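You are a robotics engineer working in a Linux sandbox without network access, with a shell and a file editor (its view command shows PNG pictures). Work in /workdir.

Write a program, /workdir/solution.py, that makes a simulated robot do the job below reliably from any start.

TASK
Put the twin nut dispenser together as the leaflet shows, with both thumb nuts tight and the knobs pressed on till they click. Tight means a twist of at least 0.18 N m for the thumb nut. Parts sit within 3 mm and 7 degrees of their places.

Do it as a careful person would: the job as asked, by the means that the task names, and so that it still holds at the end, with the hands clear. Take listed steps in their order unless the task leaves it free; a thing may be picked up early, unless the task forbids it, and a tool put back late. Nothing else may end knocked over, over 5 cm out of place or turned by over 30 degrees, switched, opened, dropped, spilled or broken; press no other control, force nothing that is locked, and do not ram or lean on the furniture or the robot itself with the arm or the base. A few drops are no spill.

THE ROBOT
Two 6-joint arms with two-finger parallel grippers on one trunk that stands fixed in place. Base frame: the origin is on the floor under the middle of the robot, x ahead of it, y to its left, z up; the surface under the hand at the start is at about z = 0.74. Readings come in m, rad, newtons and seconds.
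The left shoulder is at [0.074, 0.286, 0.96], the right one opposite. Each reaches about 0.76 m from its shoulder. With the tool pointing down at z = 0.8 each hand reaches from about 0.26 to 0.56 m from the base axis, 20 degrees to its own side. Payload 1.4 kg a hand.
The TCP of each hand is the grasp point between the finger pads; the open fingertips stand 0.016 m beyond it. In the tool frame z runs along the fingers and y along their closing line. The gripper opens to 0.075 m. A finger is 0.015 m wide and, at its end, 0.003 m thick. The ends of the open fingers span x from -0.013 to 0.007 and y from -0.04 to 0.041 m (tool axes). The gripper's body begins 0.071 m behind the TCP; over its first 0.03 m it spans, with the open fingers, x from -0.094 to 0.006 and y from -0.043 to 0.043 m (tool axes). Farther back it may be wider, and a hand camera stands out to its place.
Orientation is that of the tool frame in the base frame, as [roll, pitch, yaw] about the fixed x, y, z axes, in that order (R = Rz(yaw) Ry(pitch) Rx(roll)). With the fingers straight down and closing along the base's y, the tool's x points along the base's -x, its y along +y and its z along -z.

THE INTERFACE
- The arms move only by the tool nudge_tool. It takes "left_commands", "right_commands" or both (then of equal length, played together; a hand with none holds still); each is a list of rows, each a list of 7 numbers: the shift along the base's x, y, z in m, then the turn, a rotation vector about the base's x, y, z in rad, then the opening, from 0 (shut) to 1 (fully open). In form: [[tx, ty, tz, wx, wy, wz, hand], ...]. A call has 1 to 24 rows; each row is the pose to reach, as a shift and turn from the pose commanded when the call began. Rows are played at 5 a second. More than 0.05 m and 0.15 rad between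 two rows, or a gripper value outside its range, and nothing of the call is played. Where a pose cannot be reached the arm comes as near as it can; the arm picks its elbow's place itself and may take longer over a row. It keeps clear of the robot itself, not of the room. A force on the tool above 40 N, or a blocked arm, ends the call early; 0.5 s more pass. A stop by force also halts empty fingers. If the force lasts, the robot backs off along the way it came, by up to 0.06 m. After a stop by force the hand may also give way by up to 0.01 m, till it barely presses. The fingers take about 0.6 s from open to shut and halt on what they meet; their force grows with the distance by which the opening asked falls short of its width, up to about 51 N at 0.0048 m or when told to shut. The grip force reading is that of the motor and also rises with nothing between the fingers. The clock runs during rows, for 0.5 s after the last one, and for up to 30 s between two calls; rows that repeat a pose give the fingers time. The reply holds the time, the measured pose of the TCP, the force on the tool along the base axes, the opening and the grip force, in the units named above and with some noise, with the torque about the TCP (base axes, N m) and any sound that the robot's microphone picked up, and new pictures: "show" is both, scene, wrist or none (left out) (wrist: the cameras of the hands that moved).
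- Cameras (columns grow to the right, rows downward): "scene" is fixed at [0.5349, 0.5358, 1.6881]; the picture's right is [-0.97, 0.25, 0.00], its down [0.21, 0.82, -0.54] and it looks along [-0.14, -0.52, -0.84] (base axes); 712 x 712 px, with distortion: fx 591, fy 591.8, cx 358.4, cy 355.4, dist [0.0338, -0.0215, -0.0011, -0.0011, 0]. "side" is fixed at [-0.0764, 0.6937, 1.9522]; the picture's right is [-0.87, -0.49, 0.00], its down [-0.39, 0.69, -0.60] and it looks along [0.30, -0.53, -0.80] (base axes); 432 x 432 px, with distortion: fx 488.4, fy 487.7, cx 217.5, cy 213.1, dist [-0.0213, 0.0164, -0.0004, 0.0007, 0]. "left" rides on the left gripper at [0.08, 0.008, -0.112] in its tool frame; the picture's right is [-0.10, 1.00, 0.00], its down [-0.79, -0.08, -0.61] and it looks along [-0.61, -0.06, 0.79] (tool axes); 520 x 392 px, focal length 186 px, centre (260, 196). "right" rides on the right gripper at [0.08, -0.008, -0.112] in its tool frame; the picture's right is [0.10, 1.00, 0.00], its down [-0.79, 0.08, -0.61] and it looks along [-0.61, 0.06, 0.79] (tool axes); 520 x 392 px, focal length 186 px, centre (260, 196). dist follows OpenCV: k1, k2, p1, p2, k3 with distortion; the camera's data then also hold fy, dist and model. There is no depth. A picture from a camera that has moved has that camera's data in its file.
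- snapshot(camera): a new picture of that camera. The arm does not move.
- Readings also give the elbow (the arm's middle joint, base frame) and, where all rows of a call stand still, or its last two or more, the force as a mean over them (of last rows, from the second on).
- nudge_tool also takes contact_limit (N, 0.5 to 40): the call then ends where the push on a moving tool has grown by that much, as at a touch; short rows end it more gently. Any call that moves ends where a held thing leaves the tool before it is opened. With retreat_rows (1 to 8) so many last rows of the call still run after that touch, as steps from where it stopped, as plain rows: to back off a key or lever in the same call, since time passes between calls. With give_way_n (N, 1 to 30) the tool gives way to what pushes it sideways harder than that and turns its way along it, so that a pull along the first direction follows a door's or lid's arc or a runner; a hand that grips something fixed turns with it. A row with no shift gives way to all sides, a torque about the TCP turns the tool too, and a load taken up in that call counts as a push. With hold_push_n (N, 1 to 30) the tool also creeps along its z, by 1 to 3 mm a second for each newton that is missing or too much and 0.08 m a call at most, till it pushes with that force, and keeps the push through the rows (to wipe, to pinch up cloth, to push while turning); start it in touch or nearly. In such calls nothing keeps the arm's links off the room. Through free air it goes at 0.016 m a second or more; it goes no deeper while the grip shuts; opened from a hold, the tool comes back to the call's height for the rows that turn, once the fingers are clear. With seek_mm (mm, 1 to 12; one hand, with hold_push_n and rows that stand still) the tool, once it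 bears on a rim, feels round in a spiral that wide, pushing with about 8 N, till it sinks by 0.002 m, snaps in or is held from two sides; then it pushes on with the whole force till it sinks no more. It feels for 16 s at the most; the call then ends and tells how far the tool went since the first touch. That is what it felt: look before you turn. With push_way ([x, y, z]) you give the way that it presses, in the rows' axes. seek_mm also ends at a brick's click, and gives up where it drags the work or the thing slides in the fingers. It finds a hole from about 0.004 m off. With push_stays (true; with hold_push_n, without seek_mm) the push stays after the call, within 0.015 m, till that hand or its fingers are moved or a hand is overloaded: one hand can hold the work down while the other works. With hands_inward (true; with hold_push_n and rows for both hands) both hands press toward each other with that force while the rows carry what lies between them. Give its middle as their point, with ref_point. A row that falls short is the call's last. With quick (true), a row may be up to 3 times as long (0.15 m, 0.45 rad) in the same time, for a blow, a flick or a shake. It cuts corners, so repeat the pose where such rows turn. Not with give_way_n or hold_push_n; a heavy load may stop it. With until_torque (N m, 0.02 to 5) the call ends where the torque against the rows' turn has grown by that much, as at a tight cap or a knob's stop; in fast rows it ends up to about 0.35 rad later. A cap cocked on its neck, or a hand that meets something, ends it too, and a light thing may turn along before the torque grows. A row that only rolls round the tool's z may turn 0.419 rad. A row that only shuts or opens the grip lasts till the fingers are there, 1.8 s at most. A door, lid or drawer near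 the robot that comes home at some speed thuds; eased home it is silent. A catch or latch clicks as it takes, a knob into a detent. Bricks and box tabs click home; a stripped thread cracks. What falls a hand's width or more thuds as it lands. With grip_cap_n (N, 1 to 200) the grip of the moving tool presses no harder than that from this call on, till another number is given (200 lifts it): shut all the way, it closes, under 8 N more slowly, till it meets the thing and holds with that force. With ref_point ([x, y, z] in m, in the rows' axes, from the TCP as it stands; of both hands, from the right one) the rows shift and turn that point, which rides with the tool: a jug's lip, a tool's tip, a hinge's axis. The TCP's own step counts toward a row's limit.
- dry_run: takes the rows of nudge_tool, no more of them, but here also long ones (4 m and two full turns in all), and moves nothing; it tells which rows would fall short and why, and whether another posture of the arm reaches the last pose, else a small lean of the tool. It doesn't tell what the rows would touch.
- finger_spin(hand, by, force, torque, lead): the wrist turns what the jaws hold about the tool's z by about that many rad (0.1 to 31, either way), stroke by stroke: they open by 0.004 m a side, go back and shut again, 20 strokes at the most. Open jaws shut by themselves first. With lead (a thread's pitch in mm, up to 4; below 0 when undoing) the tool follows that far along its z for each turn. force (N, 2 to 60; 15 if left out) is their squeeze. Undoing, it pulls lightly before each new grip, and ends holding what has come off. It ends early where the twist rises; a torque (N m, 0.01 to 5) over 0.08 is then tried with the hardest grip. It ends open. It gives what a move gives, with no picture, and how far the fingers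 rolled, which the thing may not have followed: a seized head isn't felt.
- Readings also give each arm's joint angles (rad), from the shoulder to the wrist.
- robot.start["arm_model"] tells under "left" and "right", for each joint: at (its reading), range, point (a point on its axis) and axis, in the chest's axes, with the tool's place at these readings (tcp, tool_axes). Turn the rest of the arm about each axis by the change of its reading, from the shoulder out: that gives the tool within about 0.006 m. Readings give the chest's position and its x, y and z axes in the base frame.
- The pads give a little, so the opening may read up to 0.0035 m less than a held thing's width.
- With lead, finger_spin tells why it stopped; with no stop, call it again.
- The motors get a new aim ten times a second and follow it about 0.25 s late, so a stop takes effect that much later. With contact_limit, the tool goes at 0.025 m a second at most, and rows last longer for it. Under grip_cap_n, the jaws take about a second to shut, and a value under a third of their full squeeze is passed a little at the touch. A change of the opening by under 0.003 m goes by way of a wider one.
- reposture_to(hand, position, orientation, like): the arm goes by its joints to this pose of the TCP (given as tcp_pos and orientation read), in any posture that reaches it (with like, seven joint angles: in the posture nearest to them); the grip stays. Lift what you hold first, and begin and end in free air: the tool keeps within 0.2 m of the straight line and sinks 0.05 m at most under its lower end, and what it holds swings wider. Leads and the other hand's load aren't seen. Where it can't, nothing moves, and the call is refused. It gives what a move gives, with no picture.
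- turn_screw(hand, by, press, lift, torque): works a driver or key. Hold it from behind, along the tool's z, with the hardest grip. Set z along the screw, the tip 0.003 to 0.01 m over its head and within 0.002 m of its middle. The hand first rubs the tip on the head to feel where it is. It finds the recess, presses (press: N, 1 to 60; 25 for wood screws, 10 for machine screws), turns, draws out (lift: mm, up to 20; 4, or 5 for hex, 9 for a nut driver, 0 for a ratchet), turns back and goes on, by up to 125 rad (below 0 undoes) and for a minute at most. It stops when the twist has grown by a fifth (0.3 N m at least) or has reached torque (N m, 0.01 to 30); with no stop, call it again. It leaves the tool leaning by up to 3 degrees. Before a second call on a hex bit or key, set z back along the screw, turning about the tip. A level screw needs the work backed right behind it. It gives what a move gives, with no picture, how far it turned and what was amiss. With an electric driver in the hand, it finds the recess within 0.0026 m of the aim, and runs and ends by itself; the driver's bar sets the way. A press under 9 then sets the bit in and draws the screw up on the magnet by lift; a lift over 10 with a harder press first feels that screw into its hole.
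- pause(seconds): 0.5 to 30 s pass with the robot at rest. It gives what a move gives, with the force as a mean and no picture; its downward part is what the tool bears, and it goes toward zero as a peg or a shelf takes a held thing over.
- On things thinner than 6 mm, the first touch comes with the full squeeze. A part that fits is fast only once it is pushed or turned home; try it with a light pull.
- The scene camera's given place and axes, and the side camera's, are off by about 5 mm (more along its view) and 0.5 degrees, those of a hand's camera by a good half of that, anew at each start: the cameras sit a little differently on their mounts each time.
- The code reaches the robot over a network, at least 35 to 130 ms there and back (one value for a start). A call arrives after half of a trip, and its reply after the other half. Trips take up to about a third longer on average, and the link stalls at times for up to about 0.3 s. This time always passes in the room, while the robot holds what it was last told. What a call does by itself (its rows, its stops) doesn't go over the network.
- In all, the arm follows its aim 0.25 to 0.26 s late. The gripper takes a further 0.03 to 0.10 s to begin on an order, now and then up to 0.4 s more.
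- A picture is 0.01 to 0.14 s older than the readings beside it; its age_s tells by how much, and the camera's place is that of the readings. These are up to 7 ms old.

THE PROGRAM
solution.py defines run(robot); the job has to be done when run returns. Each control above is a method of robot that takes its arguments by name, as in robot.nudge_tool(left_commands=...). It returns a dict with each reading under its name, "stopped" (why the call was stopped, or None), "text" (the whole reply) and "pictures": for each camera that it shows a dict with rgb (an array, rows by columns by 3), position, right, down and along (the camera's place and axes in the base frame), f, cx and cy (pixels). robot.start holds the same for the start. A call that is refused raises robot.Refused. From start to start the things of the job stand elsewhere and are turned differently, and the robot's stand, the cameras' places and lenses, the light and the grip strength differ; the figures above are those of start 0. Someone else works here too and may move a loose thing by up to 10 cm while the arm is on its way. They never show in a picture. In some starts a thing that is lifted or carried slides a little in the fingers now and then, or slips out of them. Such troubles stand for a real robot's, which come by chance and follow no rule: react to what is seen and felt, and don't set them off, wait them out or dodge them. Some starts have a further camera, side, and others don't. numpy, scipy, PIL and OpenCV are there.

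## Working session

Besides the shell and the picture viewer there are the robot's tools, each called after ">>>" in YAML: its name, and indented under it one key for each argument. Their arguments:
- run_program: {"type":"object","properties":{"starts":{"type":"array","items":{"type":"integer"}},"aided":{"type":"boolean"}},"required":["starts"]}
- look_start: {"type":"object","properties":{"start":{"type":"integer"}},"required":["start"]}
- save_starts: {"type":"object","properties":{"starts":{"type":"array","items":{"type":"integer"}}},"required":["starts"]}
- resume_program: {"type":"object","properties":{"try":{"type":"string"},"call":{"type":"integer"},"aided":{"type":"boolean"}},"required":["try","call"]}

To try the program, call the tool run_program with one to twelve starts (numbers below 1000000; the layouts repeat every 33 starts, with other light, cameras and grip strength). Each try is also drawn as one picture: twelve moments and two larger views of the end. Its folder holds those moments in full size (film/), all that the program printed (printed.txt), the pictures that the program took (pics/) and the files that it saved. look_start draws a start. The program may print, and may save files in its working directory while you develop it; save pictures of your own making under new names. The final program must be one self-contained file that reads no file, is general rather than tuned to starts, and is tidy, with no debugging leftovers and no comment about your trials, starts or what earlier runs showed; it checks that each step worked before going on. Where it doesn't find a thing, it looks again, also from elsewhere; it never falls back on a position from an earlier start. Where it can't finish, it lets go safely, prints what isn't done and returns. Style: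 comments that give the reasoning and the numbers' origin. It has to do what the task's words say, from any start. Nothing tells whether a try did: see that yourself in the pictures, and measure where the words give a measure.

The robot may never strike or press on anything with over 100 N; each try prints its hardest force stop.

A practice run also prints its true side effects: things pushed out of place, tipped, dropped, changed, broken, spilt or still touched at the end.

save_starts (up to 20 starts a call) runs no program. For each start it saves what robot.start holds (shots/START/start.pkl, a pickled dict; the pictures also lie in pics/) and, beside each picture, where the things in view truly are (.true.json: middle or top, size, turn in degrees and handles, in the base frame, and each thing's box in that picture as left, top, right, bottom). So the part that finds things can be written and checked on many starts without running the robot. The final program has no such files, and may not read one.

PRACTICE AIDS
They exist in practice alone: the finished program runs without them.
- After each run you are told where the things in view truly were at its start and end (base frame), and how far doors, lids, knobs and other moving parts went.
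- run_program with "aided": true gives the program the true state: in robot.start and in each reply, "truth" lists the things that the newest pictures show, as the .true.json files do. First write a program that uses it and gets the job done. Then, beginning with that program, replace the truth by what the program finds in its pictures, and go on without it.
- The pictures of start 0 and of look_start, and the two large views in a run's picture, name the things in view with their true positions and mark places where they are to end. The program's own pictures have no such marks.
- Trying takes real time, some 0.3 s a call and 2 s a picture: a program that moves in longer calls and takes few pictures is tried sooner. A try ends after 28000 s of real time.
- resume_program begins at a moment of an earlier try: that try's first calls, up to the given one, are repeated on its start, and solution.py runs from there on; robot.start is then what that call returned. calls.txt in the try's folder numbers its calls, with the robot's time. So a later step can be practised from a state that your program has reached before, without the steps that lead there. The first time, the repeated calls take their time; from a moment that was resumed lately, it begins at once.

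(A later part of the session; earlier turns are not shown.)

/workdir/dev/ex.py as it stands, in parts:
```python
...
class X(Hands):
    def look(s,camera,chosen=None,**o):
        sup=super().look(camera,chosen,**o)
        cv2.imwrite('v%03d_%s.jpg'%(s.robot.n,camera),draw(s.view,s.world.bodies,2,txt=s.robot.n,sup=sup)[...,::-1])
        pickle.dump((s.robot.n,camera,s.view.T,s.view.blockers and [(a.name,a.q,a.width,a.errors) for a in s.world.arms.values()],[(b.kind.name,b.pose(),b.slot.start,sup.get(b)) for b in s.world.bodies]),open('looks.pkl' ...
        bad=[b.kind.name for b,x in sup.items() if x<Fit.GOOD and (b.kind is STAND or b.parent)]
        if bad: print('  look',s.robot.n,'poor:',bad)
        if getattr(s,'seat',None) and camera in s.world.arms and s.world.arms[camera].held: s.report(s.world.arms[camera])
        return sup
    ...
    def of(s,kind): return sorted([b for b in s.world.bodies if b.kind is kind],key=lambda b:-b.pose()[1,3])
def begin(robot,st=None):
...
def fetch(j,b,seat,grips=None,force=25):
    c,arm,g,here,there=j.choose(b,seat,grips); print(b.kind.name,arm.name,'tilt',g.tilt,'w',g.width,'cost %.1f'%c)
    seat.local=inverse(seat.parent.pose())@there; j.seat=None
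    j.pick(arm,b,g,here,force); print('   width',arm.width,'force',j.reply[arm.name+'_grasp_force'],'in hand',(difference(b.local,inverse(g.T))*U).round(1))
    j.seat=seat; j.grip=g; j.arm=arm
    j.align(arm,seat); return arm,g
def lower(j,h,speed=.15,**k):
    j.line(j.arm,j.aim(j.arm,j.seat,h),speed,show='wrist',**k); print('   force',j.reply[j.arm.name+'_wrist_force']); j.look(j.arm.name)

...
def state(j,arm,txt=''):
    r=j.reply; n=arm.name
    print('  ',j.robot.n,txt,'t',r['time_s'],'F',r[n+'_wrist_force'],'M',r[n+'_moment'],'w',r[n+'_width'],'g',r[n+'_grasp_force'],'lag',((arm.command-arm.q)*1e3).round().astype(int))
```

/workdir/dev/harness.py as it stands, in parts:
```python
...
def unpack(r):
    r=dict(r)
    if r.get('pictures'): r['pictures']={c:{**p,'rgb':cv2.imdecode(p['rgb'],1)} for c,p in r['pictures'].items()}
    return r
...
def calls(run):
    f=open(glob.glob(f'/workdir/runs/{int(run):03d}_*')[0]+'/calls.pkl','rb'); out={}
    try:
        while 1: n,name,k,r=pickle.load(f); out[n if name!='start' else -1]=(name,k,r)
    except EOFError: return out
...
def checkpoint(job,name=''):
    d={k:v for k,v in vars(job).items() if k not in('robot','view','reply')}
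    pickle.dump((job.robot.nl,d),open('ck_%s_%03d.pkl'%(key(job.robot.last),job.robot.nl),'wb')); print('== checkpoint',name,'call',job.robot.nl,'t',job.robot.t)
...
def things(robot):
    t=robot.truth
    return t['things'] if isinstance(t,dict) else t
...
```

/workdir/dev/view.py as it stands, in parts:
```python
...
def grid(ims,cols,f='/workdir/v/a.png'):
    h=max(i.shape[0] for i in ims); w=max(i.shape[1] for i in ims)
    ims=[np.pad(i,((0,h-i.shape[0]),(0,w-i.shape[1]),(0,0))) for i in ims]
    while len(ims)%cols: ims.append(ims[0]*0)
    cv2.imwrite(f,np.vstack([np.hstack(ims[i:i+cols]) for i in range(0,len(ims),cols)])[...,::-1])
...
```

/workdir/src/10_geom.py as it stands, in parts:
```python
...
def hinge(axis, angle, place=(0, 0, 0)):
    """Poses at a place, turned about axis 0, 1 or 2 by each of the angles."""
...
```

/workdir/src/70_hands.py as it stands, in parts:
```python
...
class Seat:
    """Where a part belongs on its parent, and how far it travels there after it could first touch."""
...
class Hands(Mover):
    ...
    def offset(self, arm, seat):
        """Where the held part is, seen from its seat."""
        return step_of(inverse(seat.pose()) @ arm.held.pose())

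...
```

```bash
cd /workdir; cat src/50_plan.py src/60_motion.py src/70_hands.py
```

```text
# ------------------------------------------------------------------ keeping clear

# The robot's own deck, pole and the arms' feet, in the base frame.
TRUNK = np.array([(-150, 160, -470, 470, 0, 830), (-100, 0, -50, 50, 830, 1700),
                  (15, 105, 255, 345, 830, 930), (15, 105, -345, -255, 830, 930)]).reshape(-1, 3, 2) * MM


def skin(kind):
    """Points all over a part's boxes, 30 mm apart at the most."""
    return np.vstack([np.stack(np.meshgrid(*[np.linspace(a, b, 2 + int((b - a) / 0.03)) for a, b in box]), -1)
                      .reshape(-1, 3) for box in kind.boxes])


class Room:
    """All that one arm has to keep clear of: the table, the robot, and the bodies but for those left out."""

    def __init__(self, world, arm, without=(), extra=(), other_arm=True):
        self.arm = arm
        placed_kinds = [(b.kind, b.pose()) for b in world.bodies if b not in without and b.root() is not arm]
        boxes = [(T @ frame(box.mean(1)), np.diff(box)[:, 0] / 2, kind.period == 0)
                 for kind, T in [*placed_kinds, *extra] for box in kind.boxes]
        self.poses, self.halves, self.round = (np.array(x) for x in zip(*boxes))
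        self.other = next(a.balls(a.q, a.width) for a in world.arms.values() if a is not arm) if other_arm else None

    def distance(self, points):
        """Distance of each point (last axis x, y, z) from the nearest body or the table."""
        flat = points.reshape(-1, 3)
        least = flat[:, 2] - TABLE
        for T, half, is_round in zip(self.poses, self.halves, self.round):
            extent = abs(T[:3, :3]) @ half + 0.09
            near = np.flatnonzero(np.all(abs(flat - T[:3, 3]) < extent, axis=1))
            if len(near):
                local = (flat[near] - T[:3, 3]) @ T[:3, :3]
                gap = abs(local) - half
                if is_round:
                    gap = np.c_[np.hypot(local[:, 0], local[:, 1]) - half[0], gap[:, 2]]
                outside = np.linalg.norm(np.maximum(gap, 0), axis=1) + np.minimum(gap.max(1), 0)
                least[near] = np.minimum(least[near], outside)
        return least.reshape(points.shape[:-1])

    def clearance(self, q, width, load=None):
        """Free room round the arm at each of the readings q. load is a held part's kind and pose in the tool.
        The fingers are placed more exactly than the rest, which counts as thicker."""
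        centres, radii = self.arm.balls(q, width)
        hand = len(BALLS[1])
        centres, radii = centres[:, hand:], radii[hand:] + 5 * MM * (radii[hand:] > 11.9 * MM)
        if load:
            points = apply(self.arm.tool(q) @ load[1], skin(load[0]))
            centres, radii = np.concatenate([centres, points], 1), np.r_[radii, np.zeros(points.shape[1])]
        free = self.distance(centres)
        for box in TRUNK:
            gap = np.maximum(abs(centres - box.mean(1)) - np.diff(box)[:, 0] / 2, 0)
            free = np.minimum(free, np.linalg.norm(gap, axis=2) - 0.01)
        free = (free - radii).min(1)
        if self.other:
            spots, sizes = (x[self.other[1] > 0.011] for x in self.other)
            squares = (centres ** 2).sum(2)[..., None] - 2 * centres @ spots.T + (spots ** 2).sum(1)
            free = np.minimum(free, (np.sqrt(np.maximum(squares, 0)) - sizes - radii[:, None]).min((1, 2)) - 0.015)
        return free


def strain(q, spare):
    """A cost that grows as an arm nears its full reach or a joint's end, and is infinite beyond."""
    margin = np.minimum(q - LIMITS[:, 0], LIMITS[:, 1] - q).min(-1)
    cost = 1.5 * ramp(spare, 0.05, 0.008) ** 2 + ramp(margin, 0.3, 0.06) ** 2 + 0.08 * q[..., 5] ** 2
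    return np.where((spare > 0.008) & (margin > 0.06) & (abs(q[..., 0]) < 1.9), cost + 0.1 * (q[..., 4] - 1.57) ** 2, np.inf)


def posture_cost(room, poses, shifts, width):
    """The cost of working at each of the tool poses and at these shifts from them."""
    q, spare = room.arm.solve(np.array([shifted(poses, shift) for shift in shifts]))
    cost = strain(q, spare).max(0)
    fit = np.flatnonzero(np.isfinite(cost))
    if len(fit):
        free = room.clearance(q[:, fit].reshape(-1, 6), width).reshape(len(shifts), -1)
        # The fingertips may come near the table, so the poses are judged a little higher up.
        free = free.min(0)
        cost[fit] += np.where(free > 0.5 * MM, 1.5 * ramp(free, 8 * MM, 0) ** 2, np.inf)
    return cost


def between(a, b, step=0.06):
    return np.linspace(a, b, 2 + int(abs(b - a).max() / step))


def route(room, start, goal, width, load=None):
    """Readings to pass on the way from start to goal: the shortest of some detours that keeps 25 mm clear,
    or as much as the two ends allow. Also gives by how much it falls short of that."""
    arm = room.arm

    def exits(q):
        T = arm.tool(q)
        back = T[:3, 2]
        shifts = [d * way for d in (0.04, 0.09, 0.16) for way in (EZ, -back, (EZ - back) * 0.7, -back * (1, 1, 0))]
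        near, spare = arm.solve(np.array([shifted(T, shift) for shift in shifts]))
        raised = [q - (0, a, 0, 0, 0, 0) for a in (0.12, 0.25, 0.45)]
        folded = [np.r_[q[0], a, b, c, np.pi / 2, q[5] * k] for a, b, c in ((-0.2, 1.75, 1.1), (-0.6, 2.2, 1.0)) for k in (1, 0)]
        return [q, *near[np.isfinite(strain(near, spare))], *raised, *folded]

    ends = arm.tool(np.array([start, goal]))[:, :3, 3]
    given = room.clearance(np.array([start, goal]), width, load)

    def shortfall(a, b):
        q = between(a, b)
        away = np.linalg.norm(arm.tool(q)[:, None, :3, 3] - ends, axis=2)
        needed = np.minimum(0.025, (given - 2 * MM + 0.2 * away).min(1))
        return max((needed - room.clearance(q, width, load)).max(), 0)

    def length(a, b):
        return np.max(abs(b - a) * (1.5, 1.5, 1.2, 1, 1, 1)) + 0.2 * norm(b - a)

    outs = [(q, shortfall(start, q)) for q in exits(start)]
    ins = [(q, shortfall(q, goal)) for q in exits(goal)]
    ways = sorted(((length(start, a) + length(a, b) + length(b, goal) + 300 * max(lack_a, lack_b), i, j)
                   for i, (a, lack_a) in enumerate(outs) for j, (b, lack_b) in enumerate(ins)))
    best = np.inf, None, None
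    for cost, i, j in ways:
        if cost >= best[0]:
            break
        lack = shortfall(outs[i][0], ins[j][0])
        if cost + 300 * lack < best[0]:
            best = cost + 300 * lack, [outs[i][0], ins[j][0], goal], max(lack, outs[i][1], ins[j][1])
    return best[1:]


# ------------------------------------------------------------------ grips

class Grip:
    """A way to hold a part: the fingers close to width round the point (x, y), with their tips at height tip
    (mm, the part's axes). The tool leans by tilt toward yaw, which is across the closing line."""

    def __init__(self, tip, width, tilt, yaw=90, x=0, y=0, gap=10, cost=0.0):
        lean = tilt * DEG
        below = 9 * np.cos(lean) + (7.4 if tilt > 0 else 3) * abs(np.sin(lean))
        # The middle of the fingertip's pad is 7 mm beyond the TCP.
        self.T = at(x, y, tip + below) @ hinge(2, yaw * DEG) @ hinge(1, -lean) @ DOWN @ at(1, 0, -7)
        self.width, self.opening = width * MM, min((width + 2 * gap) * MM, OPEN)
        self.tilt, self.cost = tilt, cost + ((tilt - 12) / 45) ** 2


def leaning(first, last, **how):
    return [Grip(tilt=tilt, **how) for tilt in range(first, last + 1, 6)]


LID_GRIPS = leaning(-6, 66, tip=13.5, width=34) + leaning(-6, 66, tip=13.5, width=12, yaw=0)
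TICKET_GRIPS = leaning(0, 66, tip=24, width=54)
GRIPS = {
    CUP: leaning(-6, 60, tip=27, width=54),
    # With a finger in each square hole, the plate hangs in balance and the camera sees both studs.
    PLATE: leaning(-6, 54, tip=2, width=62.4),
    NUT: leaning(0, 54, tip=3.5, width=25.4),
    HOUSING: leaning(-6, 66, tip=44, width=58)
    + [g for x in (-16, 16) for g in leaning(-6, 66, tip=44, width=48, yaw=0, x=x, cost=1)],
    # By the two upper vanes: the lower ones leave the fingers no room in the housing.
    WHEEL: leaning(-6, 54, tip=7, width=21.7, gap=8) + leaning(-6, 54, tip=7, width=21.7, gap=8, yaw=-90),
    KNOB: leaning(-30, 54, tip=3.5, width=29.4),
    HOPPER: leaning(-6, 78, tip=88, width=55.3, yaw=0)
    + leaning(-6, 66, tip=88, width=2.5, x=41.5, gap=12, cost=0.5) + leaning(-6, 66, tip=88, width=2.5, x=-41.5, gap=12, cost=0.5),
    RED_LID: LID_GRIPS, GREEN_LID: LID_GRIPS, RED_TICKET: TICKET_GRIPS, GREEN_TICKET: TICKET_GRIPS}


def likenesses(kind):
    """The turns about its z that leave a part as it was."""
    return hinge(2, np.arange(0, 2 * np.pi - 0.01, kind.period or 15 * DEG))


def grip_costs(room, kind, pose, shifts, grips, release=False):
    """For each grip, the cost of holding a part that stands at this pose, and the best of its like poses."""
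    poses = pose @ likenesses(kind)
    costs = np.full((len(grips), len(poses)), np.inf)
    widths = np.array([min(g.opening, g.width + 0.012) if release else g.opening for g in grips])
    for width in set(widths):
        rows = np.flatnonzero(widths == width)
        tools = np.array([poses @ grips[k].T for k in rows])
        costs[rows] = posture_cost(room, tools.reshape(-1, 4, 4), shifts, width).reshape(len(rows), -1)
    return costs.min(1), poses[costs.argmin(1)]


# ------------------------------------------------------------------ moving

# A shake that dies away leaves each joint at its command, whatever its friction. Elbow against
# shoulder and wrist, so that the tool itself moves little.
SHAKE = np.repeat([1.5, -1.35, 1.2, -1.05, 0.9, -0.7], 2)[:, None] * BAND * (1, 1, -1, 1, 1, 1)


class Trouble(Exception):
    """A step did not work out."""


class Mover:
    """Moves the arms through readings, and keeps the world's picture up to date."""

    def __init__(self, robot, world):
        self.robot, self.world = robot, world
        self.reply = robot.start

    def call(self, name, **arguments):
        self.reply = getattr(self.robot, name)(**arguments)
        self.world.read(self.reply)
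        return self.reply

    def picture(self, camera):
        return self.robot.snapshot(camera=camera)["pictures"][camera]

    @staticmethod
    def rows(arm, commands, opening):
        tools = links(arm.side, np.vstack([arm.command, *commands]))[5]
        return [[*map(float, difference(T, tools[0])), float(np.clip(opening / OPEN, 0, 1))] for T in tools[1:]]

    def play(self, arm, commands, opening=None, **options):
        """Plays joint commands, in as many calls as they need. Gives the last reply."""
        arm.opening = arm.opening if opening is None else opening
        commands = list(commands)
        while commands:
            rows = self.rows(arm, commands[:24], arm.opening)
            # Near half a turn, rotation vectors of neighbouring rows would lie far apart.
            count = next((k for k, row in enumerate(rows) if k and norm(row[3:6]) > 1.8), len(rows))
            if count < len(commands) < count + 3:
                count = max(count - 3, 1)
            self.call("nudge_tool", **{arm.name + "_commands": rows[:count]}, **options)
            arm.command, commands = commands[count - 1], commands[count:]
            if self.reply["stopped"]:
                self.resume(arm)
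                break
        return self.reply

    def resume(self, arm):
        """After a stop the command is not known, but the arm is near it."""
        arm.command = arm.q + arm.sag

    @staticmethod
    def paced(arm, stations, speed):
        """Readings row by row along straight lines between the stations; speed is a share of the most allowed."""
        fine = np.vstack([between(a, b, 0.02) for a, b in zip(stations, stations[1:])])
        tools = links(arm.side, fine)[5]
        shift = np.linalg.norm(np.diff(tools[:, :3, 3], axis=0), axis=1)
        turn = Rotation.from_matrix(tools[1:, :3, :3] @ tools[:-1, :3, :3].transpose(0, 2, 1)).magnitude()
        steps = np.max([shift / 0.036, turn / 0.105, abs(np.diff(fine, axis=0)).max(1) / 0.16], axis=0)
        time = np.r_[0, np.cumsum(steps / speed + 1e-9)]
        # The first and the last row are the shorter, to ease the arm in and out.
        count = int(np.ceil(time[-1] + (time[-1] > 1.5)))
        weights = np.ones(count)
        weights[[0, -1]] = 0.5 if count > 2 else 1
        ticks = np.cumsum(weights) / weights.sum() * time[-1]
        return np.array([np.interp(ticks, time, joint) for joint in fine.T]).T

    @staticmethod
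    def led(arm, path):
        """Commands for a path of readings: each joint's leads by its friction, in the way that it has to go."""
        commands, place = [], arm.q.copy()
        for q in path:
            moving = abs(q - place) > 1.5e-3
            commands.append(np.where(moving, q + np.sign(q - place) * arm.band, place) + arm.sag)
            place = np.where(moving, q, place)
        return commands

    def follow(self, arm, stations, speed=1.0, hold=1, **options):
        path = self.paced(arm, [arm.q, *stations], speed)
        commands = self.led(arm, path)
        before = np.vstack([arm.q, *path])[-2]
        reply = self.play(arm, commands + commands[-1:] * hold, **options)
        if not reply["stopped"]:
            self.learn(arm, np.sign(path[-1] - before) * (abs(path[-1] - before) > 4e-3))
        return reply

    @staticmethod
    def learn(arm, ways, known=None):
        """A joint that came to rest going one way shows its sag plus or minus its friction."""
        for j in np.flatnonzero(ways if known is None else known):
            h = np.array([1, ways[j]])
            P = arm.doubt[j] + np.diag([(0.12 * BAND[j]) ** 2, (0.08 * BAND[j]) ** 2])
            gain = P @ h / (h @ P @ h + 2.5e-3 ** 2)
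            miss = np.clip(arm.command[j] - arm.q[j] - arm.sag[j] - ways[j] * arm.band[j], -BAND[j], BAND[j])
            arm.sag[j] += gain[0] * miss
            arm.band[j] = np.clip(arm.band[j] + gain[1] * miss, 0.5 * BAND[j], 1.8 * BAND[j])
            arm.doubt[j] = P - np.outer(gain, h @ P)

    def line(self, arm, goal, speed=0.4, **options):
        """Takes the tool straight to a true pose."""
        start = arm.pose()
        step = difference(goal, start)
        poses = np.array([nudged(start, step * t) for t in np.linspace(0, 1, 6)[1:]])
        return self.follow(arm, arm.solve(poses)[0], speed, **options)

    def settle(self, arm, goal, **options):
        """Brings the tool exactly to a true pose nearby."""
        q = arm.solve(goal)[0]
        way = self.paced(arm, [arm.q, q], 0.5)[:-1] + arm.sag
        reply = self.play(arm, [*way, *(q + arm.sag + SHAKE * arm.band / BAND), q + arm.sag], **options)
        if not reply["stopped"]:
            self.learn(arm, np.zeros(6), known=np.ones(6))
        return reply

    def travel(self, arm, goal, opening=None, **options):
        """Takes the tool to a true pose, round all that stands in the way."""
        load = (arm.held.kind, arm.held.local) if arm.held else None
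        width = max(arm.width, opening or 0)
        stations, lack = route(Room(self.world, arm), arm.q, arm.solve(goal)[0], width, load)
        if lack > 0.012:
            raise Trouble("no free way for the %s arm" % arm.name)
        return self.follow(arm, stations, opening=opening, **options)

    def fingers(self, arm, opening, **options):
        return self.play(arm, [arm.command], opening, **options)


# ------------------------------------------------------------------ taking and placing parts

def polar(arm, azimuth, radius, height, tilt):
    """A tool pose in front of an arm's foot; the azimuth (degrees) counts away from the other arm."""
    return (frame(arm.foot * (1, 1, 0)) @ hinge(2, -arm.side * azimuth * DEG) @ frame((radius, 0, height))
            @ hinge(1, -tilt * DEG) @ DOWN)


SURVEY = [(-45, 0.30, 1.0, 20), (-20, 0.42, 1.0, 35), (0, 0.24, 0.98, 5), (25, 0.42, 1.0, 35), (60, 0.30, 1.0, 20)]
PARK = 35, 0.2, 1.05, 10


class Seat:
    """Where a part belongs on its parent, and how far it travels there after it could first touch."""

    def __init__(self, parent, local, entry):
        self.parent, self.local, self.entry = parent, local, entry * MM

    def pose(self):
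        return self.parent.pose() @ self.local


class Hands(Mover):
    def look(self, camera, chosen=None, **options):
        """Takes in the last reply's picture from this camera, or else a new one."""
        picture = self.reply.get("pictures", {}).pop(camera, None) or self.picture(camera)
        self.view, support = self.world.absorb(camera, picture, chosen, **options)
        return support

    def both(self, goals, **options):
        """Takes the two arms straight to their goals, high over the table."""
        arms = list(self.world.arms.values())
        ends = [angles(arm.side, goal)[0] for arm, goal in zip(arms, goals)]
        count = max(len(self.paced(arm, [arm.q, q], 1)) for arm, q in zip(arms, ends)) + 1
        commands = [self.led(arm, np.linspace(arm.q, q, count + 1)[1:]) for arm, q in zip(arms, ends)]
        self.call("nudge_tool", **options, **{arm.name + "_commands": self.rows(arm, rows + rows[-1:], OPEN)
                                              for arm, rows in zip(arms, commands)})
        for arm, rows in zip(arms, commands):
            arm.command, arm.opening = rows[-1], OPEN

    def use(self, arm):
        """Gets the other arm out of the way."""
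        other = next(a for a in self.world.arms.values() if a is not arm)
        if norm(other.pose()[:3, 3] - polar(other, *PARK)[:3, 3]) > 0.05:
            self.travel(other, polar(other, *PARK), hold=0)

    def reach(self, arm, goal, across=2 * MM, along=1.5 * MM, tries=3):
        """Takes the tool straight to a pose, and corrects what friction has left."""
        for _ in range(tries):
            self.line(arm, goal, hold=0)
            miss = difference(goal, arm.pose())
            if norm(miss[:2]) < across and abs(miss[2]) < along:
                break

    def hold(self, arm, body, grip, force):
        """Shuts the fingers on a part, which squares itself to them."""
        self.fingers(arm, 0, grip_cap_n=force, show="wrist")
        belief = self.world.belief
        belief.attach(body, arm)
        arm.held = body
        in_tool = body.local[:3, :3]
        slot = body.slot
        free = np.kron(np.eye(2), in_tool.T) @ np.diag(spread((1, 5, 0.3), (4, 1, 8)))
        belief.P[slot, slot] += free @ free.T
        miss = difference(inverse(grip.T), body.local)
        H = np.zeros_like(belief.P)
        rows = np.kron(np.eye(2), in_tool)[[1, 3, 5]] / spread(0.8, 1.0)[[1, 3, 5], None]
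        H[slot, slot] = rows.T @ rows
        belief.P = belief.narrowed(H)
        belief.correct(belief.P[:, slot] @ rows.T @ (miss / spread(0.8, 1.0))[[1, 3, 5]])

    def pick(self, arm, body, grip, pose, force=25):
        body.local = inverse(body.parent.pose()) @ pose if body.parent else pose
        self.use(arm)
        over = max(body.kind.mesh.high[2] - apply(grip.T, (0, 0, 0.016))[2], 0) + 0.022
        self.travel(arm, shifted(body.pose() @ grip.T, over * EZ), grip.opening, show="wrist")
        self.look(arm.name)
        self.reach(arm, body.pose() @ grip.T)
        self.hold(arm, body, grip, force)
        self.look(arm.name)
        self.line(arm, shifted(arm.pose(), 0.03 * EZ), hold=0)

    def aim(self, arm, seat, height):
        """The tool's pose that holds its part this far out of the seat."""
        return seat.pose() @ frame(height * EZ) @ inverse(arm.held.local)

    def offset(self, arm, seat):
        """Where the held part is, seen from its seat."""
        return step_of(inverse(seat.pose()) @ arm.held.pose())

    def align(self, arm, seat, gap=4 * MM):
        self.travel(arm, self.aim(arm, seat, seat.entry + 0.018), show="wrist")
        self.world.belief.loosen(arm.held, spread(0.7, 1))
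        self.look(arm.name)
        for _ in range(2):
            self.reach(arm, self.aim(arm, seat, seat.entry + gap), 1.0 * MM, 2.5 * MM, 5)
            self.look(arm.name)
            if norm(self.offset(arm, seat)[:2]) < 1.3 * MM:
                break

    def release(self, arm, seat, grip, away=EZ):
        body = arm.held
        self.fingers(arm, min(grip.opening, grip.width + 0.012))
        arm.held = None
        body.parent, body.local = seat.parent, seat.local
        self.world.belief.forget(body, spread(1.2, 1.5))
        self.line(arm, shifted(arm.pose(), 0.045 * away), show="wrist")
        return self.look(arm.name)

    def choose(self, body, seat, grips=None):
        """The arm and grip that best take this part to its seat, with the like poses at both ends."""
        grips = grips or GRIPS[body.kind]
        best = np.inf,
        for arm in self.world.arms.values():
            room = Room(self.world, arm, [body], other_arm=False)
            taking, here = grip_costs(room, body.kind, body.pose(), [0 * EZ, 0.035 * EZ], grips)
            placing, there = grip_costs(room, body.kind, seat.pose(), [0 * EZ, (seat.entry + 0.018) * seat.pose()[:3, 2]], grips, True)
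            total = taking + placing + [g.cost for g in grips]
            k = total.argmin()
            if total[k] < best[0]:
                best = total[k], arm, grips[k], here[k], there[k]
        return best
```

```bash
cd /workdir; cat dev/core.py dev/harness.py dev/ex.py dev/show.py dev/an.py dev/t_plan.py dev/view.py dev/truth.py
```

```text
import sys,glob,os; sys.path.insert(0,'/workdir/dev')
for _f in sorted(glob.glob('/workdir/src/*.py')): exec(compile(open(_f).read(),_f,'exec'))
from view import grid,up,log
from truth import truth
from mont import load
import pickle,time
np.set_printoptions(precision=3,suppress=True,linewidth=170)
KIND={'dispenser stand':STAND,'bridge plate':PLATE,'catch cup':CUP,'wheel housing':HOUSING,'paddle wheel':WHEEL,'hopper':HOPPER,'red hopper lid':RED_LID,'green hopper lid':GREEN_LID,'red price ticket':RED_TICKET,'green price ticket':GREEN_TICKET,'thumb nut':NUT,'wheel knob':KNOB}
def true_bodies(T):
    out=[]
    for t in T:
        k=KIND[t['name']]; x,y,z=t['centre']; yaw=t['yaw']*DEG
        if k is STAND and yaw>0: yaw-=np.pi
        out.append((k,planar(x,y,TABLE+k.rest,yaw)@frame(-k.middle*[1,1,0])))
    return out
def draw(view,bodies,k=2,box=None,gam=.6,txt=None,sup={}):
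    im=up(view.rgb,k,gam); S=[b.shape() for b in bodies]
    for i,b in enumerate(bodies):
        o=Outline(view,*S[i],S[:i]+S[i+1:],spacing=2)
        c=(255,0,255) if sup.get(b,1)>=Fit.GOOD else (255,0,0)
        for p in o.pixel: cv2.circle(im,tuple(np.round(((p+.5)*k-.5)*4).astype(int)),3,c,-1,shift=2)
        if b in sup and len(o.pixel): cv2.putText(im,'%.2f'%sup[b],tuple((o.pixel.min(0)*k).astype(int)),0,.45,(0,0,255),1)
    if box is not None: im=im[max(0,int(box[1]*k)):int(box[3]*k),max(0,int(box[0]*k)):int(box[2]*k)]
    im=im.copy()
    if txt is not None: cv2.putText(im,str(txt),(5,22),0,.7,(255,255,0),2)
    return im
import sys; sys.path.insert(0,'/workdir/dev')
import core, copyreg, traceback
from core import *
def _kind(n): return getattr(core,n)
KN={id(v):k for k,v in vars(core).items() if isinstance(v,Kind)}
copyreg.pickle(Kind,lambda k:(_kind,(KN[id(k)],)) if id(k) in KN else (copyreg._reconstructor,(Kind,object,None),k.__dict__))
def pack(r):
    r=dict(r)
    if r.get('pictures'): r['pictures']={c:{**p,'rgb':cv2.imencode('.png',np.ascontiguousarray(p['rgb']))[1]} for c,p in r['pictures'].items()}
    return r
def unpack(r):
    r=dict(r)
    if r.get('pictures'): r['pictures']={c:{**p,'rgb':cv2.imdecode(p['rgb'],1)} for c,p in r['pictures'].items()}
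    return r
class Logged:
    def __init__(s,robot): s.r=robot; s.start=robot.start; s.Refused=robot.Refused; s.n=0; s.f=open('calls.pkl','wb'); s.truth={}; s.t=0; s.note('start',{},robot.start)
    def note(s,name,k,r):
        pickle.dump((s.n,name,k,pack(r)),s.f); s.f.flush()
        if 'time_s' in r: s.last=r; s.t=r['time_s']; s.nl=s.n
        if r.get('truth'): s.truth=r['truth']
        if r.get('stopped'): print('  STOP',s.n,r['stopped'])
        for l in r.get('text','').split('\n'):
            if 'sound' in l or 'heard' in l or 'click' in l: print('  ',s.n,l)
    def __getattr__(s,name):
        def f(**k):
            r=getattr(s.r,name)(**k); s.n+=1; s.note(name,k,r); return r
        return f
def calls(run):
    f=open(glob.glob(f'/workdir/runs/{int(run):03d}_*')[0]+'/calls.pkl','rb'); out={}
    try:
        while 1: n,name,k,r=pickle.load(f); out[n if name!='start' else -1]=(name,k,r)
    except EOFError: return out
def key(r): return '%.1f_%.4f_%.4f'%(r['time_s'],r['left_tcp_pos'][0],r['right_tcp_pos'][0])
def checkpoint(job,name=''):
    d={k:v for k,v in vars(job).items() if k not in('robot','view','reply')}
    pickle.dump((job.robot.nl,d),open('ck_%s_%03d.pkl'%(key(job.robot.last),job.robot.nl),'wb')); print('== checkpoint',name,'call',job.robot.nl,'t',job.robot.t)
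def restore(job,robot):
    val=lambda k:np.array(list(map(float,k.split('_')[:3])))*[.01,1,1]
    f=min(sorted(glob.glob('/workdir/runs/*/ck_*.pkl'))[::-1],key=lambda f:norm(val(f.split('ck_')[1])-val(key(robot.start)))); print('restore',f,key(robot.start))
    robot.n,d=pickle.load(open(f,'rb')); vars(job).update(d); job.reply=dict(robot.start,pictures={}); job.robot=robot; job.world.read(robot.start)
def things(robot):
    t=robot.truth
    return t['things'] if isinstance(t,dict) else t
def ckpt(run,n):
    return pickle.load(open(glob.glob(f'/workdir/runs/{int(run):03d}_*/ck_*_{n:03d}.pkl')[0],'rb'))[1]
from harness import *
U=np.array([1e3]*3+[1/DEG]*3)
class X(Hands):
    def look(s,camera,chosen=None,**o):
        sup=super().look(camera,chosen,**o)
        cv2.imwrite('v%03d_%s.jpg'%(s.robot.n,camera),draw(s.view,s.world.bodies,2,txt=s.robot.n,sup=sup)[...,::-1])
        pickle.dump((s.robot.n,camera,s.view.T,s.view.blockers and [(a.name,a.q,a.width,a.errors) for a in s.world.arms.values()],[(b.kind.name,b.pose(),b.slot.start,sup.get(b)) for b in s.world.bodies]),open('looks.pkl','ab'))
        bad=[b.kind.name for b,x in sup.items() if x<Fit.GOOD and (b.kind is STAND or b.parent)]
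        if bad: print('  look',s.robot.n,'poor:',bad)
        if getattr(s,'seat',None) and camera in s.world.arms and s.world.arms[camera].held: s.report(s.world.arms[camera])
        return sup
    def true(s,b):
        c=[t for t in things(s.robot) if KIND.get(t['name']) is b.kind and norm(np.array(t['centre'])-b.middle())<.03]
        return c[0] if c else None
    def report(s,arm,txt=''):
        b=arm.held; o=s.offset(arm,s.seat); t,ts=s.true(b),s.true(s.stand); msg=''
        if t and ts:
            TS=true_bodies([ts])[0][1]; e=apply(inverse(s.stand.pose()),b.middle())-apply(inverse(TS),t['centre'])
            msg=' est-true %s tilt %s'%((e*1e3).round(1),t['tilt'])
        print('  ',s.robot.n,txt,b.kind.name,'off',(o*U).round(1),msg)
    def of(s,kind): return sorted([b for b in s.world.bodies if b.kind is kind],key=lambda b:-b.pose()[1,3])
def begin(robot,st=None):
    robot=Logged(robot); j=X(robot,World(robot.start))
    if robot.start['time_s']>0: restore(j,robot); return j
    w=j.world
    for k,T in true_bodies(truth(st)): w.add(k,T,spread((3,3,.2),(.1,.1,3)))
    j.stand=j.of(STAND)[0]
    for c in('scene','left','right'): j.look(c,fingers=c in w.arms)
    L,R=w.arms.values()
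    for i in range(5):
        j.both([polar(L,*SURVEY[i]),polar(R,*SURVEY[4-i])],show='wrist')
        for c in w.arms: j.look(c,fingers=True)
    checkpoint(j,'survey'); return j
def fetch(j,b,seat,grips=None,force=25):
    c,arm,g,here,there=j.choose(b,seat,grips); print(b.kind.name,arm.name,'tilt',g.tilt,'w',g.width,'cost %.1f'%c)
    seat.local=inverse(seat.parent.pose())@there; j.seat=None
    j.pick(arm,b,g,here,force); print('   width',arm.width,'force',j.reply[arm.name+'_grasp_force'],'in hand',(difference(b.local,inverse(g.T))*U).round(1))
    j.seat=seat; j.grip=g; j.arm=arm
    j.align(arm,seat); return arm,g
def lower(j,h,speed=.15,**k):
    j.line(j.arm,j.aim(j.arm,j.seat,h),speed,show='wrist',**k); print('   force',j.reply[j.arm.name+'_wrist_force']); j.look(j.arm.name)

def fine(j,arm,goal,tol=1.0*MM,tries=5,point=None):
    for i in range(tries):
        j.line(arm,goal,hold=0); e=difference(goal,arm.pose()); print('     fine',(e*U).round(1))
        if norm(e[:2])<tol and abs(e[2])<2*MM: break
def state(j,arm,txt=''):
    r=j.reply; n=arm.name
    print('  ',j.robot.n,txt,'t',r['time_s'],'F',r[n+'_wrist_force'],'M',r[n+'_moment'],'w',r[n+'_width'],'g',r[n+'_grasp_force'],'lag',((arm.command-arm.q)*1e3).round().astype(int))
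import cv2,sys,glob
from view import grid
d=glob.glob('/workdir/runs/%03d_*'%int(sys.argv[1]))[0]; box=[int(x) for x in sys.argv[2].split(',')]; k=box[4] if len(box)>4 else 1
ims=[]
for n in sys.argv[3:]:
    f=sorted(glob.glob(d+'/v%03d_%s*.jpg'%(int(n.split(':')[0]),n.split(':')[1] if ':' in n else '')))[0]; im=cv2.imread(f)[box[1]*2:box[3]*2,box[0]*2:box[2]*2,::-1]
    im=cv2.resize(im,None,fx=k,fy=k,interpolation=cv2.INTER_CUBIC); cv2.putText(im,n,(5,22),0,.7,(255,255,0),2); ims.append(im)
grid(ims,max(1,min(len(ims),1700//ims[0].shape[1])))
from harness import *
def track(run,first=None):
    C=calls(run); r0=C[-1][2]
    cmd={}
    for h,s in(('left',-1),('right',1)):
        a=Arm(h,r0); cmd[h]=links(s,a.q)[5]
    if first: 
        for h,a in first['world'].arms.items(): cmd[h]=links(a.side,a.command)[5]
    prev=r0; out=[]
    for n,(name,k,r) in C.items():
        if name!='nudge_tool': 
            if 'left_tcp_pos' in r: prev=r
            continue
        for h,s in(('left',-1),('right',1)):
            if h+'_commands' in k:
                rows=np.array(k[h+'_commands']); Q=np.array([angles(s,nudged(cmd[h],x[:6]))[0] for x in rows]); cmd[h]=nudged(cmd[h],rows[-1,:6])
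                out.append((n,h,Arm(h,prev).q,Q,Arm(h,r).q,r['time_s']-prev['time_s'],r))
        prev=r
    return out
if __name__=='__main__':
    for n,h,q0,Q,q,dt,r in track(sys.argv[1]):
        print(n,h[0],len(Q),'%.1fs'%dt,'moved',((q-q0)*1e3).round().astype(int),'lag',((Q[-1]-q)*1e3).round(1),'q',q.round(2))
from core import *
def seats(stand):
    for s in(-1,1): yield CUP,stand@at(s*48,0,12),.0075,s
    yield PLATE,stand@at(0,0,86),.024,0
    for s in(-1,1): yield NUT,stand@at(s*118,0,96),.014,s
    for s in(-1,1): yield HOUSING,stand@at(s*48,0,73),.023,s
    for s in(-1,1): yield WHEEL,stand@at(s*48,0,122.6),.031,s
    for s in(-1,1): yield KNOB,stand@at(s*48,-33,122.6)@hinge(0,np.pi/2),.012,s
    for s in(-1,1): yield HOPPER,stand@at(s*48,0,130),.006,s
    for s,k in((-1,RED_LID),(1,GREEN_LID)): yield k,stand@at(s*48,0,230),.008,s
    for s,k in((-1,RED_TICKET),(1,GREEN_TICKET)): yield k,stand@at(s*48,-57,12),.01,s
for st in map(int,sys.argv[1:]):
    w=World(load(st)); TB=true_bodies(truth(st))
    for k,T in TB: w.add(k,T,np.ones(6))
    stand=next(b for b in w.bodies if b.kind is STAND); done=[]; line=[]
    for k,T,entry,s in seats(stand.pose()):
        c=[b for b in w.bodies if b.kind is k and b not in done]
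        if not c: b=w.add(k,planar(5,5,.74,0),np.ones(6))
        else: b=max(c,key=lambda b:-s*b.pose()[1,3])
        G=GRIPS[k]; best=(np.inf,); bp=bg=np.inf
        for a in w.arms.values():
            room=Room(w,a,[b],other_arm=False)
            cp=grip_costs(room,k,b.pose(),[0*EZ,.035*EZ],G)[0] if c else np.zeros(len(G))
            cg=grip_costs(room,k,T,[0*EZ,(entry+.012)*T[:3,2]],G,True)[0]
            gc=np.array([g.cost for g in G]); t=cp+cg+gc; i=t.argmin(); bp=min(bp,(cp+gc).min()); bg=min(bg,(cg+gc).min())
            if t[i]<best[0]: best=(t[i],a.name[0],G[i].tilt)
        line.append(k.name[:3]+':'+('%s%d(%.1f)'%(best[1],best[2],best[0]) if best[0]<9 else 'RELAY(%.1f,%.1f)'%(bp,bg)))
        b.local=T; done.append(b)
    print(st,stand.pose()[:2,3].round(2),round(yaw_of(stand.pose())/DEG),*line)
import pickle,cv2,numpy as np,sys,glob
def log(run):
    d=glob.glob(f'/workdir/runs/{int(run):03d}_*')[0]
    return pickle.load(open(d+'/log.pkl','rb'))
def grid(ims,cols,f='/workdir/v/a.png'):
    h=max(i.shape[0] for i in ims); w=max(i.shape[1] for i in ims)
    ims=[np.pad(i,((0,h-i.shape[0]),(0,w-i.shape[1]),(0,0))) for i in ims]
    while len(ims)%cols: ims.append(ims[0]*0)
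    cv2.imwrite(f,np.vstack([np.hstack(ims[i:i+cols]) for i in range(0,len(ims),cols)])[...,::-1])
def up(im,k,gam=1,txt=None):
    im=cv2.resize(im,None,fx=k,fy=k,interpolation=cv2.INTER_CUBIC)
    if gam!=1: im=(255*(im/255.)**gam).astype(np.uint8)
    if txt is not None: cv2.putText(im,str(txt),(5,22),0,.7,(255,255,0),2)
    return im
def wrist(L,i):
    p=L[i][2]['pictures']; return p[[k for k in p if k in('left','right')][0]]
import json, glob, numpy as np
def truth(s):
    out=[]
    for f in glob.glob(f'/workdir/shots/{s}/pics/*.true.json'):
        for t in json.load(open(f))['things']:
            if not any(o['name']==t['name'] and o['centre']==t['centre'] for o in out): out.append(t)
    return out
if __name__=='__main__':
    from collections import defaultdict
    D=defaultdict(list)
    for s in range(33):
        T=truth(s)
        for t in T: D[t['name']].append((s,*t['centre'],t['yaw'],t['tilt'],*t['size']))
        print(s,len(T),end='; ')
    print()
    for n,v in D.items():
        v=np.array(v)
        print(n,len(v),'x',v[:,1].min(),v[:,1].max(),'y',v[:,2].min(),v[:,2].max(),'|y|min',abs(v[:,2]).min(),'z',v[:,3].min(),v[:,3].max(),'yaw',v[:,4].min(),v[:,4].max(),'tilt',set(v[:,5]),set(map(tuple,v[:,6:].tolist())))
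    for n in ['dispenser stand','bridge plate','red price ticket','green price ticket','wheel housing','paddle wheel']:
        print(n,[(int(a[0]),a[1],a[2],a[4]) for a in D[n]])
```

View /workdir/start0/pics/000_scene.png

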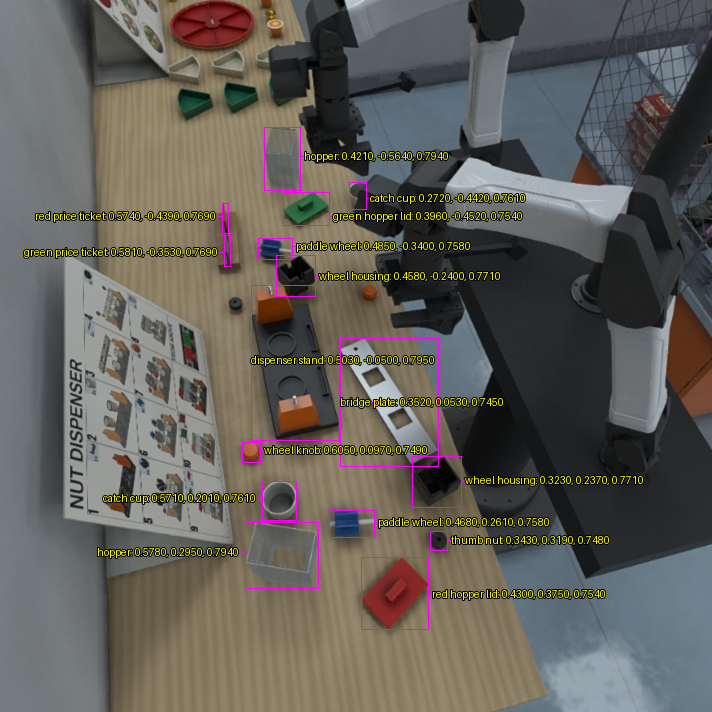

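```bash
cd /workdir; ls runs runs/012*; cat > solution.py <<'E'
import sys; sys.path.insert(0,'/workdir/dev')
from ex import *
def run(robot):
    j=begin(robot,24); S=j.stand; w=j.world
    b=j.of(NUT)[0]; seat=Seat(S,at(-118,0,98),12); arm,g=fetch(j,b,seat,force=30); checkpoint(j,'nut over')
    j.look('scene')
    lower(j,.009); state(j,arm); lower(j,.005); state(j,arm); checkpoint(j,'nut pressed')
    base=seat.local.copy()
    for i in range(1,4):
        h=j.offset(arm,seat)[2]; seat.local=base@hinge(2,-i*20*DEG); lower(j,h-.002,speed=.6); state(j,arm)
    print(j.reply['text'])
    checkpoint(j,'nut turned')
E
```

```text
runs:
003_start19
004_start7
005_start7
006_start7
007_start6
008_start11
008_start6
009_start26
010_start24
011_start24
012_start24

runs/012_start24:
calls.pkl
calls.txt
ck_117.9_0.2200_0.5203_045.pkl
film
film.png
looks.pkl
pics
printed.txt
solution.py
v042_right.jpg
v043_right.jpg
v045_right.jpg
v047_left.jpg
v051_left.jpg
v053_left.jpg
v059_left.jpg
```

>>> resume_program:
  try: "012_start24"
  call: 45
  aided: true

```text
start 24: the program ran to its end; ended at 151 s after 18 calls; force stops 0; side effects: nd nut0 is still touched; picture: runs/013_start24/film.png
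truly, at the start (base frame, m): dispenser stand middle [0.501, -0.017, 0.795], turned -90.0 degrees; bridge plate middle [0.377, -0.007, 0.745], turned -87.0 degrees; catch cup middle [0.302, 0.233, 0.761], turned 177.0 degrees; wheel housing middle [0.405, 0.403, 0.771], turned 94.0 degrees; paddle wheel middle [0.425, 0.224, 0.758], turned -83.0 degrees; hopper middle [0.521, 0.429, 0.794], turned -18.0 degrees; red hopper lid middle [0.519, 0.205, 0.754], turned -78.0 degrees; red price ticket middle [0.605, -0.305, 0.769], turned -94.0 degrees; catch cup middle [0.33, -0.276, 0.761], turned -18.0 degrees; wheel housing middle [0.527, -0.211, 0.771], turned -75.0 degrees; paddle wheel middle [0.481, -0.304, 0.758], turned -95.0 degrees; hopper middle [0.524, -0.392, 0.794], turned 79.0 degrees; green hopper lid middle [0.413, -0.467, 0.754], turned -120.0 degrees; green price ticket middle [0.611, -0.219, 0.769], turned -94.0 degrees; thumb nut middle [0.59, 0.21, 0.748], turned 92.0 degrees; wheel knob middle [0.34, 0.158, 0.749], turned -6.0 degrees
truly, at the end (base frame, m): dispenser stand middle [0.501, -0.017, 0.795], turned -90.0 degrees; bridge plate middle [0.512, -0.017, 0.833], turned -90.0 degrees; wheel housing middle [0.405, 0.403, 0.771], turned 94.0 degrees; paddle wheel middle [0.425, 0.224, 0.758], turned -83.0 degrees; hopper middle [0.521, 0.429, 0.794], turned -18.0 degrees; red hopper lid middle [0.519, 0.205, 0.754], turned -78.0 degrees; red price ticket middle [0.605, -0.305, 0.769], turned -94.0 degrees; catch cup middle [0.513, -0.064, 0.777], turned 13.0 degrees; wheel housing middle [0.527, -0.211, 0.771], turned -75.0 degrees; paddle wheel middle [0.481, -0.304, 0.758], turned -95.0 degrees; hopper middle [0.524, -0.392, 0.794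], turned 79.0 degrees; green hopper lid middle [0.413, -0.467, 0.754], turned -120.0 degrees; green price ticket middle [0.611, -0.219, 0.769], turned -94.0 degrees; thumb nut middle [0.513, 0.101, 0.852], turned 22.0 degrees; wheel knob middle [0.34, 0.158, 0.749], turned -6.0 degrees; thumb nut middle [0.612, -0.05, 0.748], turned -123.0 degrees
restore /workdir/runs/012_start24/ck_117.9_0.2200_0.5203_045.pkl 117.9_0.2200_0.5205
thumb nut left tilt 24 w 0.0254 cost 0.7
   width 0.0233 force 27.2 in hand [ 0.1 -0.2  2.2  0.3  0.1 -0.2]
   53  thumb nut off [ 0.1 -2.2 30.1 -0.8 -0.8  0.2]  est-true [ 1.9  3.7 -1.9] tilt 2
   57  thumb nut off [-0.5 -0.1 13.6 -0.4 -0.4  0.3]  est-true [ 2.5  4.8 -1.4] tilt 2
== checkpoint nut over call 56 t 139.2
   force [1.6, -0.7, 4.4]
   59  thumb nut off [-0.6  1.3 10.9 -0.  -0.4  0.3]  est-true [ 1.1  4.  -1.1] tilt 2
   59  t 141.5 F [1.6, -0.7, 4.4] M [0.01, 0.07, -0.05] w 0.0233 g 26.9 lag [  1  -4  22 -27   1  -3]
   force [2.1, -0.5, 6.1]
   60  thumb nut off [ 0.   2.1 10.9  0.5 -0.3  0.4]  est-true [ 2.   4.3 -1.1] tilt 3
   60  t 143.0 F [2.1, -0.5, 6.1] M [-0.01, 0.11, 0.0] w 0.0233 g 27.3 lag [  5   8  21 -26  13 -13]
== checkpoint nut pressed call 60 t 143.0
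   force [-4.7, 1.5, 0.9]
   61  thumb nut off [-0.6  2.9 10.7  0.8  0.7  0.3]  est-true [ 1.9  2.7 -0.3] tilt 3
   61  t 145.5 F [-4.7, 1.5, 0.9] M [0.03, -0.03, 0.05] w 0.0233 g 27.5 lag [ -8  27 -15  21 -14 -13]
   force [-4.8, 0.1, 0.0]
   62  thumb nut off [ 0.1  3.6  7.5  0.5  0.3 -0.3]  est-true [ 3.4  1.6 -0.5] tilt 2
   62  t 148.0 F [-4.8, 0.1, 0.0] M [0.02, -0.08, 0.03] w 0.0233 g 27.2 lag [-12  24 -18  31  -6 -10]
   force [-5.2, 0.5, -1.2]
   63  thumb nut off [0.  3.9 6.1 0.5 0.1 0.2]  est-true [ 3.8 -0.5  0.1] tilt 0
   63  t 150.5 F [-5.2, 0.5, -1.2] M [-0.04, 0.18, 0.04] w 0.0232 g 27.1 lag [ -6  26 -19  28  -2 -17]
time_s: 150.5
left_tcp_pos: [0.5129, 0.096, 0.8691]
left_orientation: [3.062, 0.487, 1.506]
left_wrist_force: [-5.2, 0.5, -1.2]
left_moment: [-0.04, 0.18, 0.04]
left_width: 0.0232
left_grasp_force: 27.1
left_joint angles: [0.356, 0.778, 0.0, 1.19, 0.937, 1.133, -1.206]
left_elbow: [0.2521, 0.228, 1.148]
right_tcp_pos: [0.2222, -0.414, 1.0558]
right_orientation: [-3.141, 0.25, 2.63]
right_wrist_force: [1.8, 0.0, 1.0]
right_moment: [-0.05, -0.03, -0.01]
right_width: 0.075
right_grasp_force: 0.0
right_joint angles: [-0.613, -0.288, 0.0, 1.749, 1.435, 1.546, -0.098]
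right_elbow: [0.015, -0.2681, 1.2129]
left joints allow a turn about the tool's z of: [0.698, -3.316]
chest position: [0.0001, 0.0001, 0.9602]
chest axes: [[1.0, 0.0, 0.0], [0.0, 1.0, 0.0], [0.0, 0.0, 1.0]]
== checkpoint nut turned call 63 t 150.5
```

```bash
cd /workdir/dev; python show.py 13 170,110,350,280,1 53 57 59 60 61 62 63
```

```text
(no output)
```

View /workdir/v/a.png

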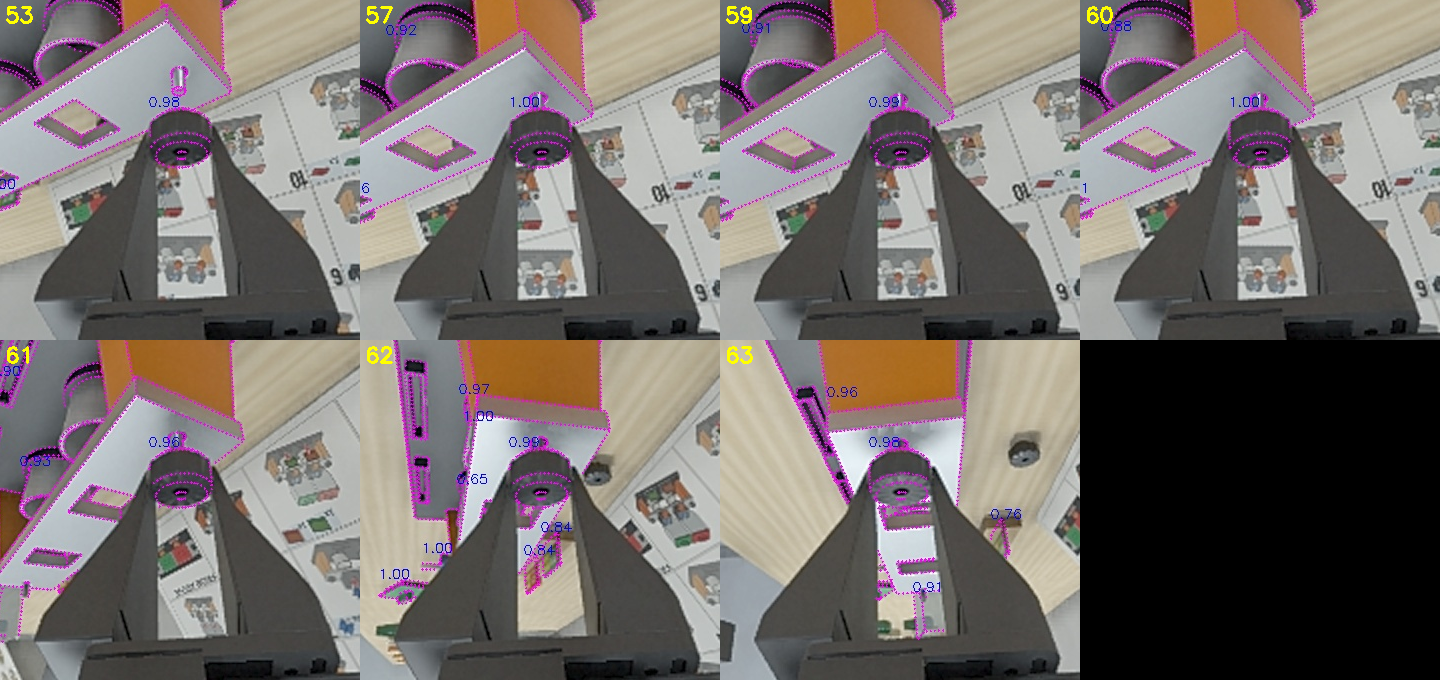

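```bash
cd /workdir/dev; cat > /tmp/z.py <<'E'
from harness import *
C=calls(13)
ims=[]
for n in (47,51,53,57,63):
    name,k,r=C[n] if n in C else (None,None,None)
    r=unpack(r); print(n,name,list(r.get('pictures',{})))
    if not r.get('pictures'): continue
    im=r['pictures']['left']['rgb']
    ims.append(up(im[140:215,222:298],7,.5,n))
    f=glob.glob('/workdir/runs/013*/v%03d_left.jpg'%n)
    if f: ims.append(cv2.resize(cv2.imread(f[0])[280:430,444:596,::-1],None,fx=3.5,fy=3.5,interpolation=cv2.INTER_CUBIC))
grid(ims[-6:],3)
print([t for t in things(type('o',(),{'truth':C[63][2]['truth']})) if 'nut' in t['name']])
print({n:(v[0],len(v[1].get('left_commands',[]))) for n,v in C.items()})
E
python /tmp/z.py 2>&1 || PYTHONPATH=/workdir/dev python /tmp/z.py
```

```text
Traceback (most recent call last):
  File "/tmp/z.py", line 1, in <module>
    from harness import *
ModuleNotFoundError: No module named 'harness'Traceback (most recent call last):
  File "/tmp/z.py", line 1, in <module>
    from harness import *
  File "/workdir/dev/harness.py", line 2, in <module>
    import core, copyreg, traceback
  File "/workdir/dev/core.py", line 2, in <module>
    for _f in sorted(glob.glob('/workdir/src/*.py')): exec(compile(open(_f).read(),_f,'exec'))
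                                                      ~~~~^^^^^^^^^^^^^^^^^^^^^^^^^^^^^^^^^^^^
  File "/workdir/src/10_geom.py", line 1, in <module>
    import cv2
ModuleNotFoundError: No module named 'cv2'
```

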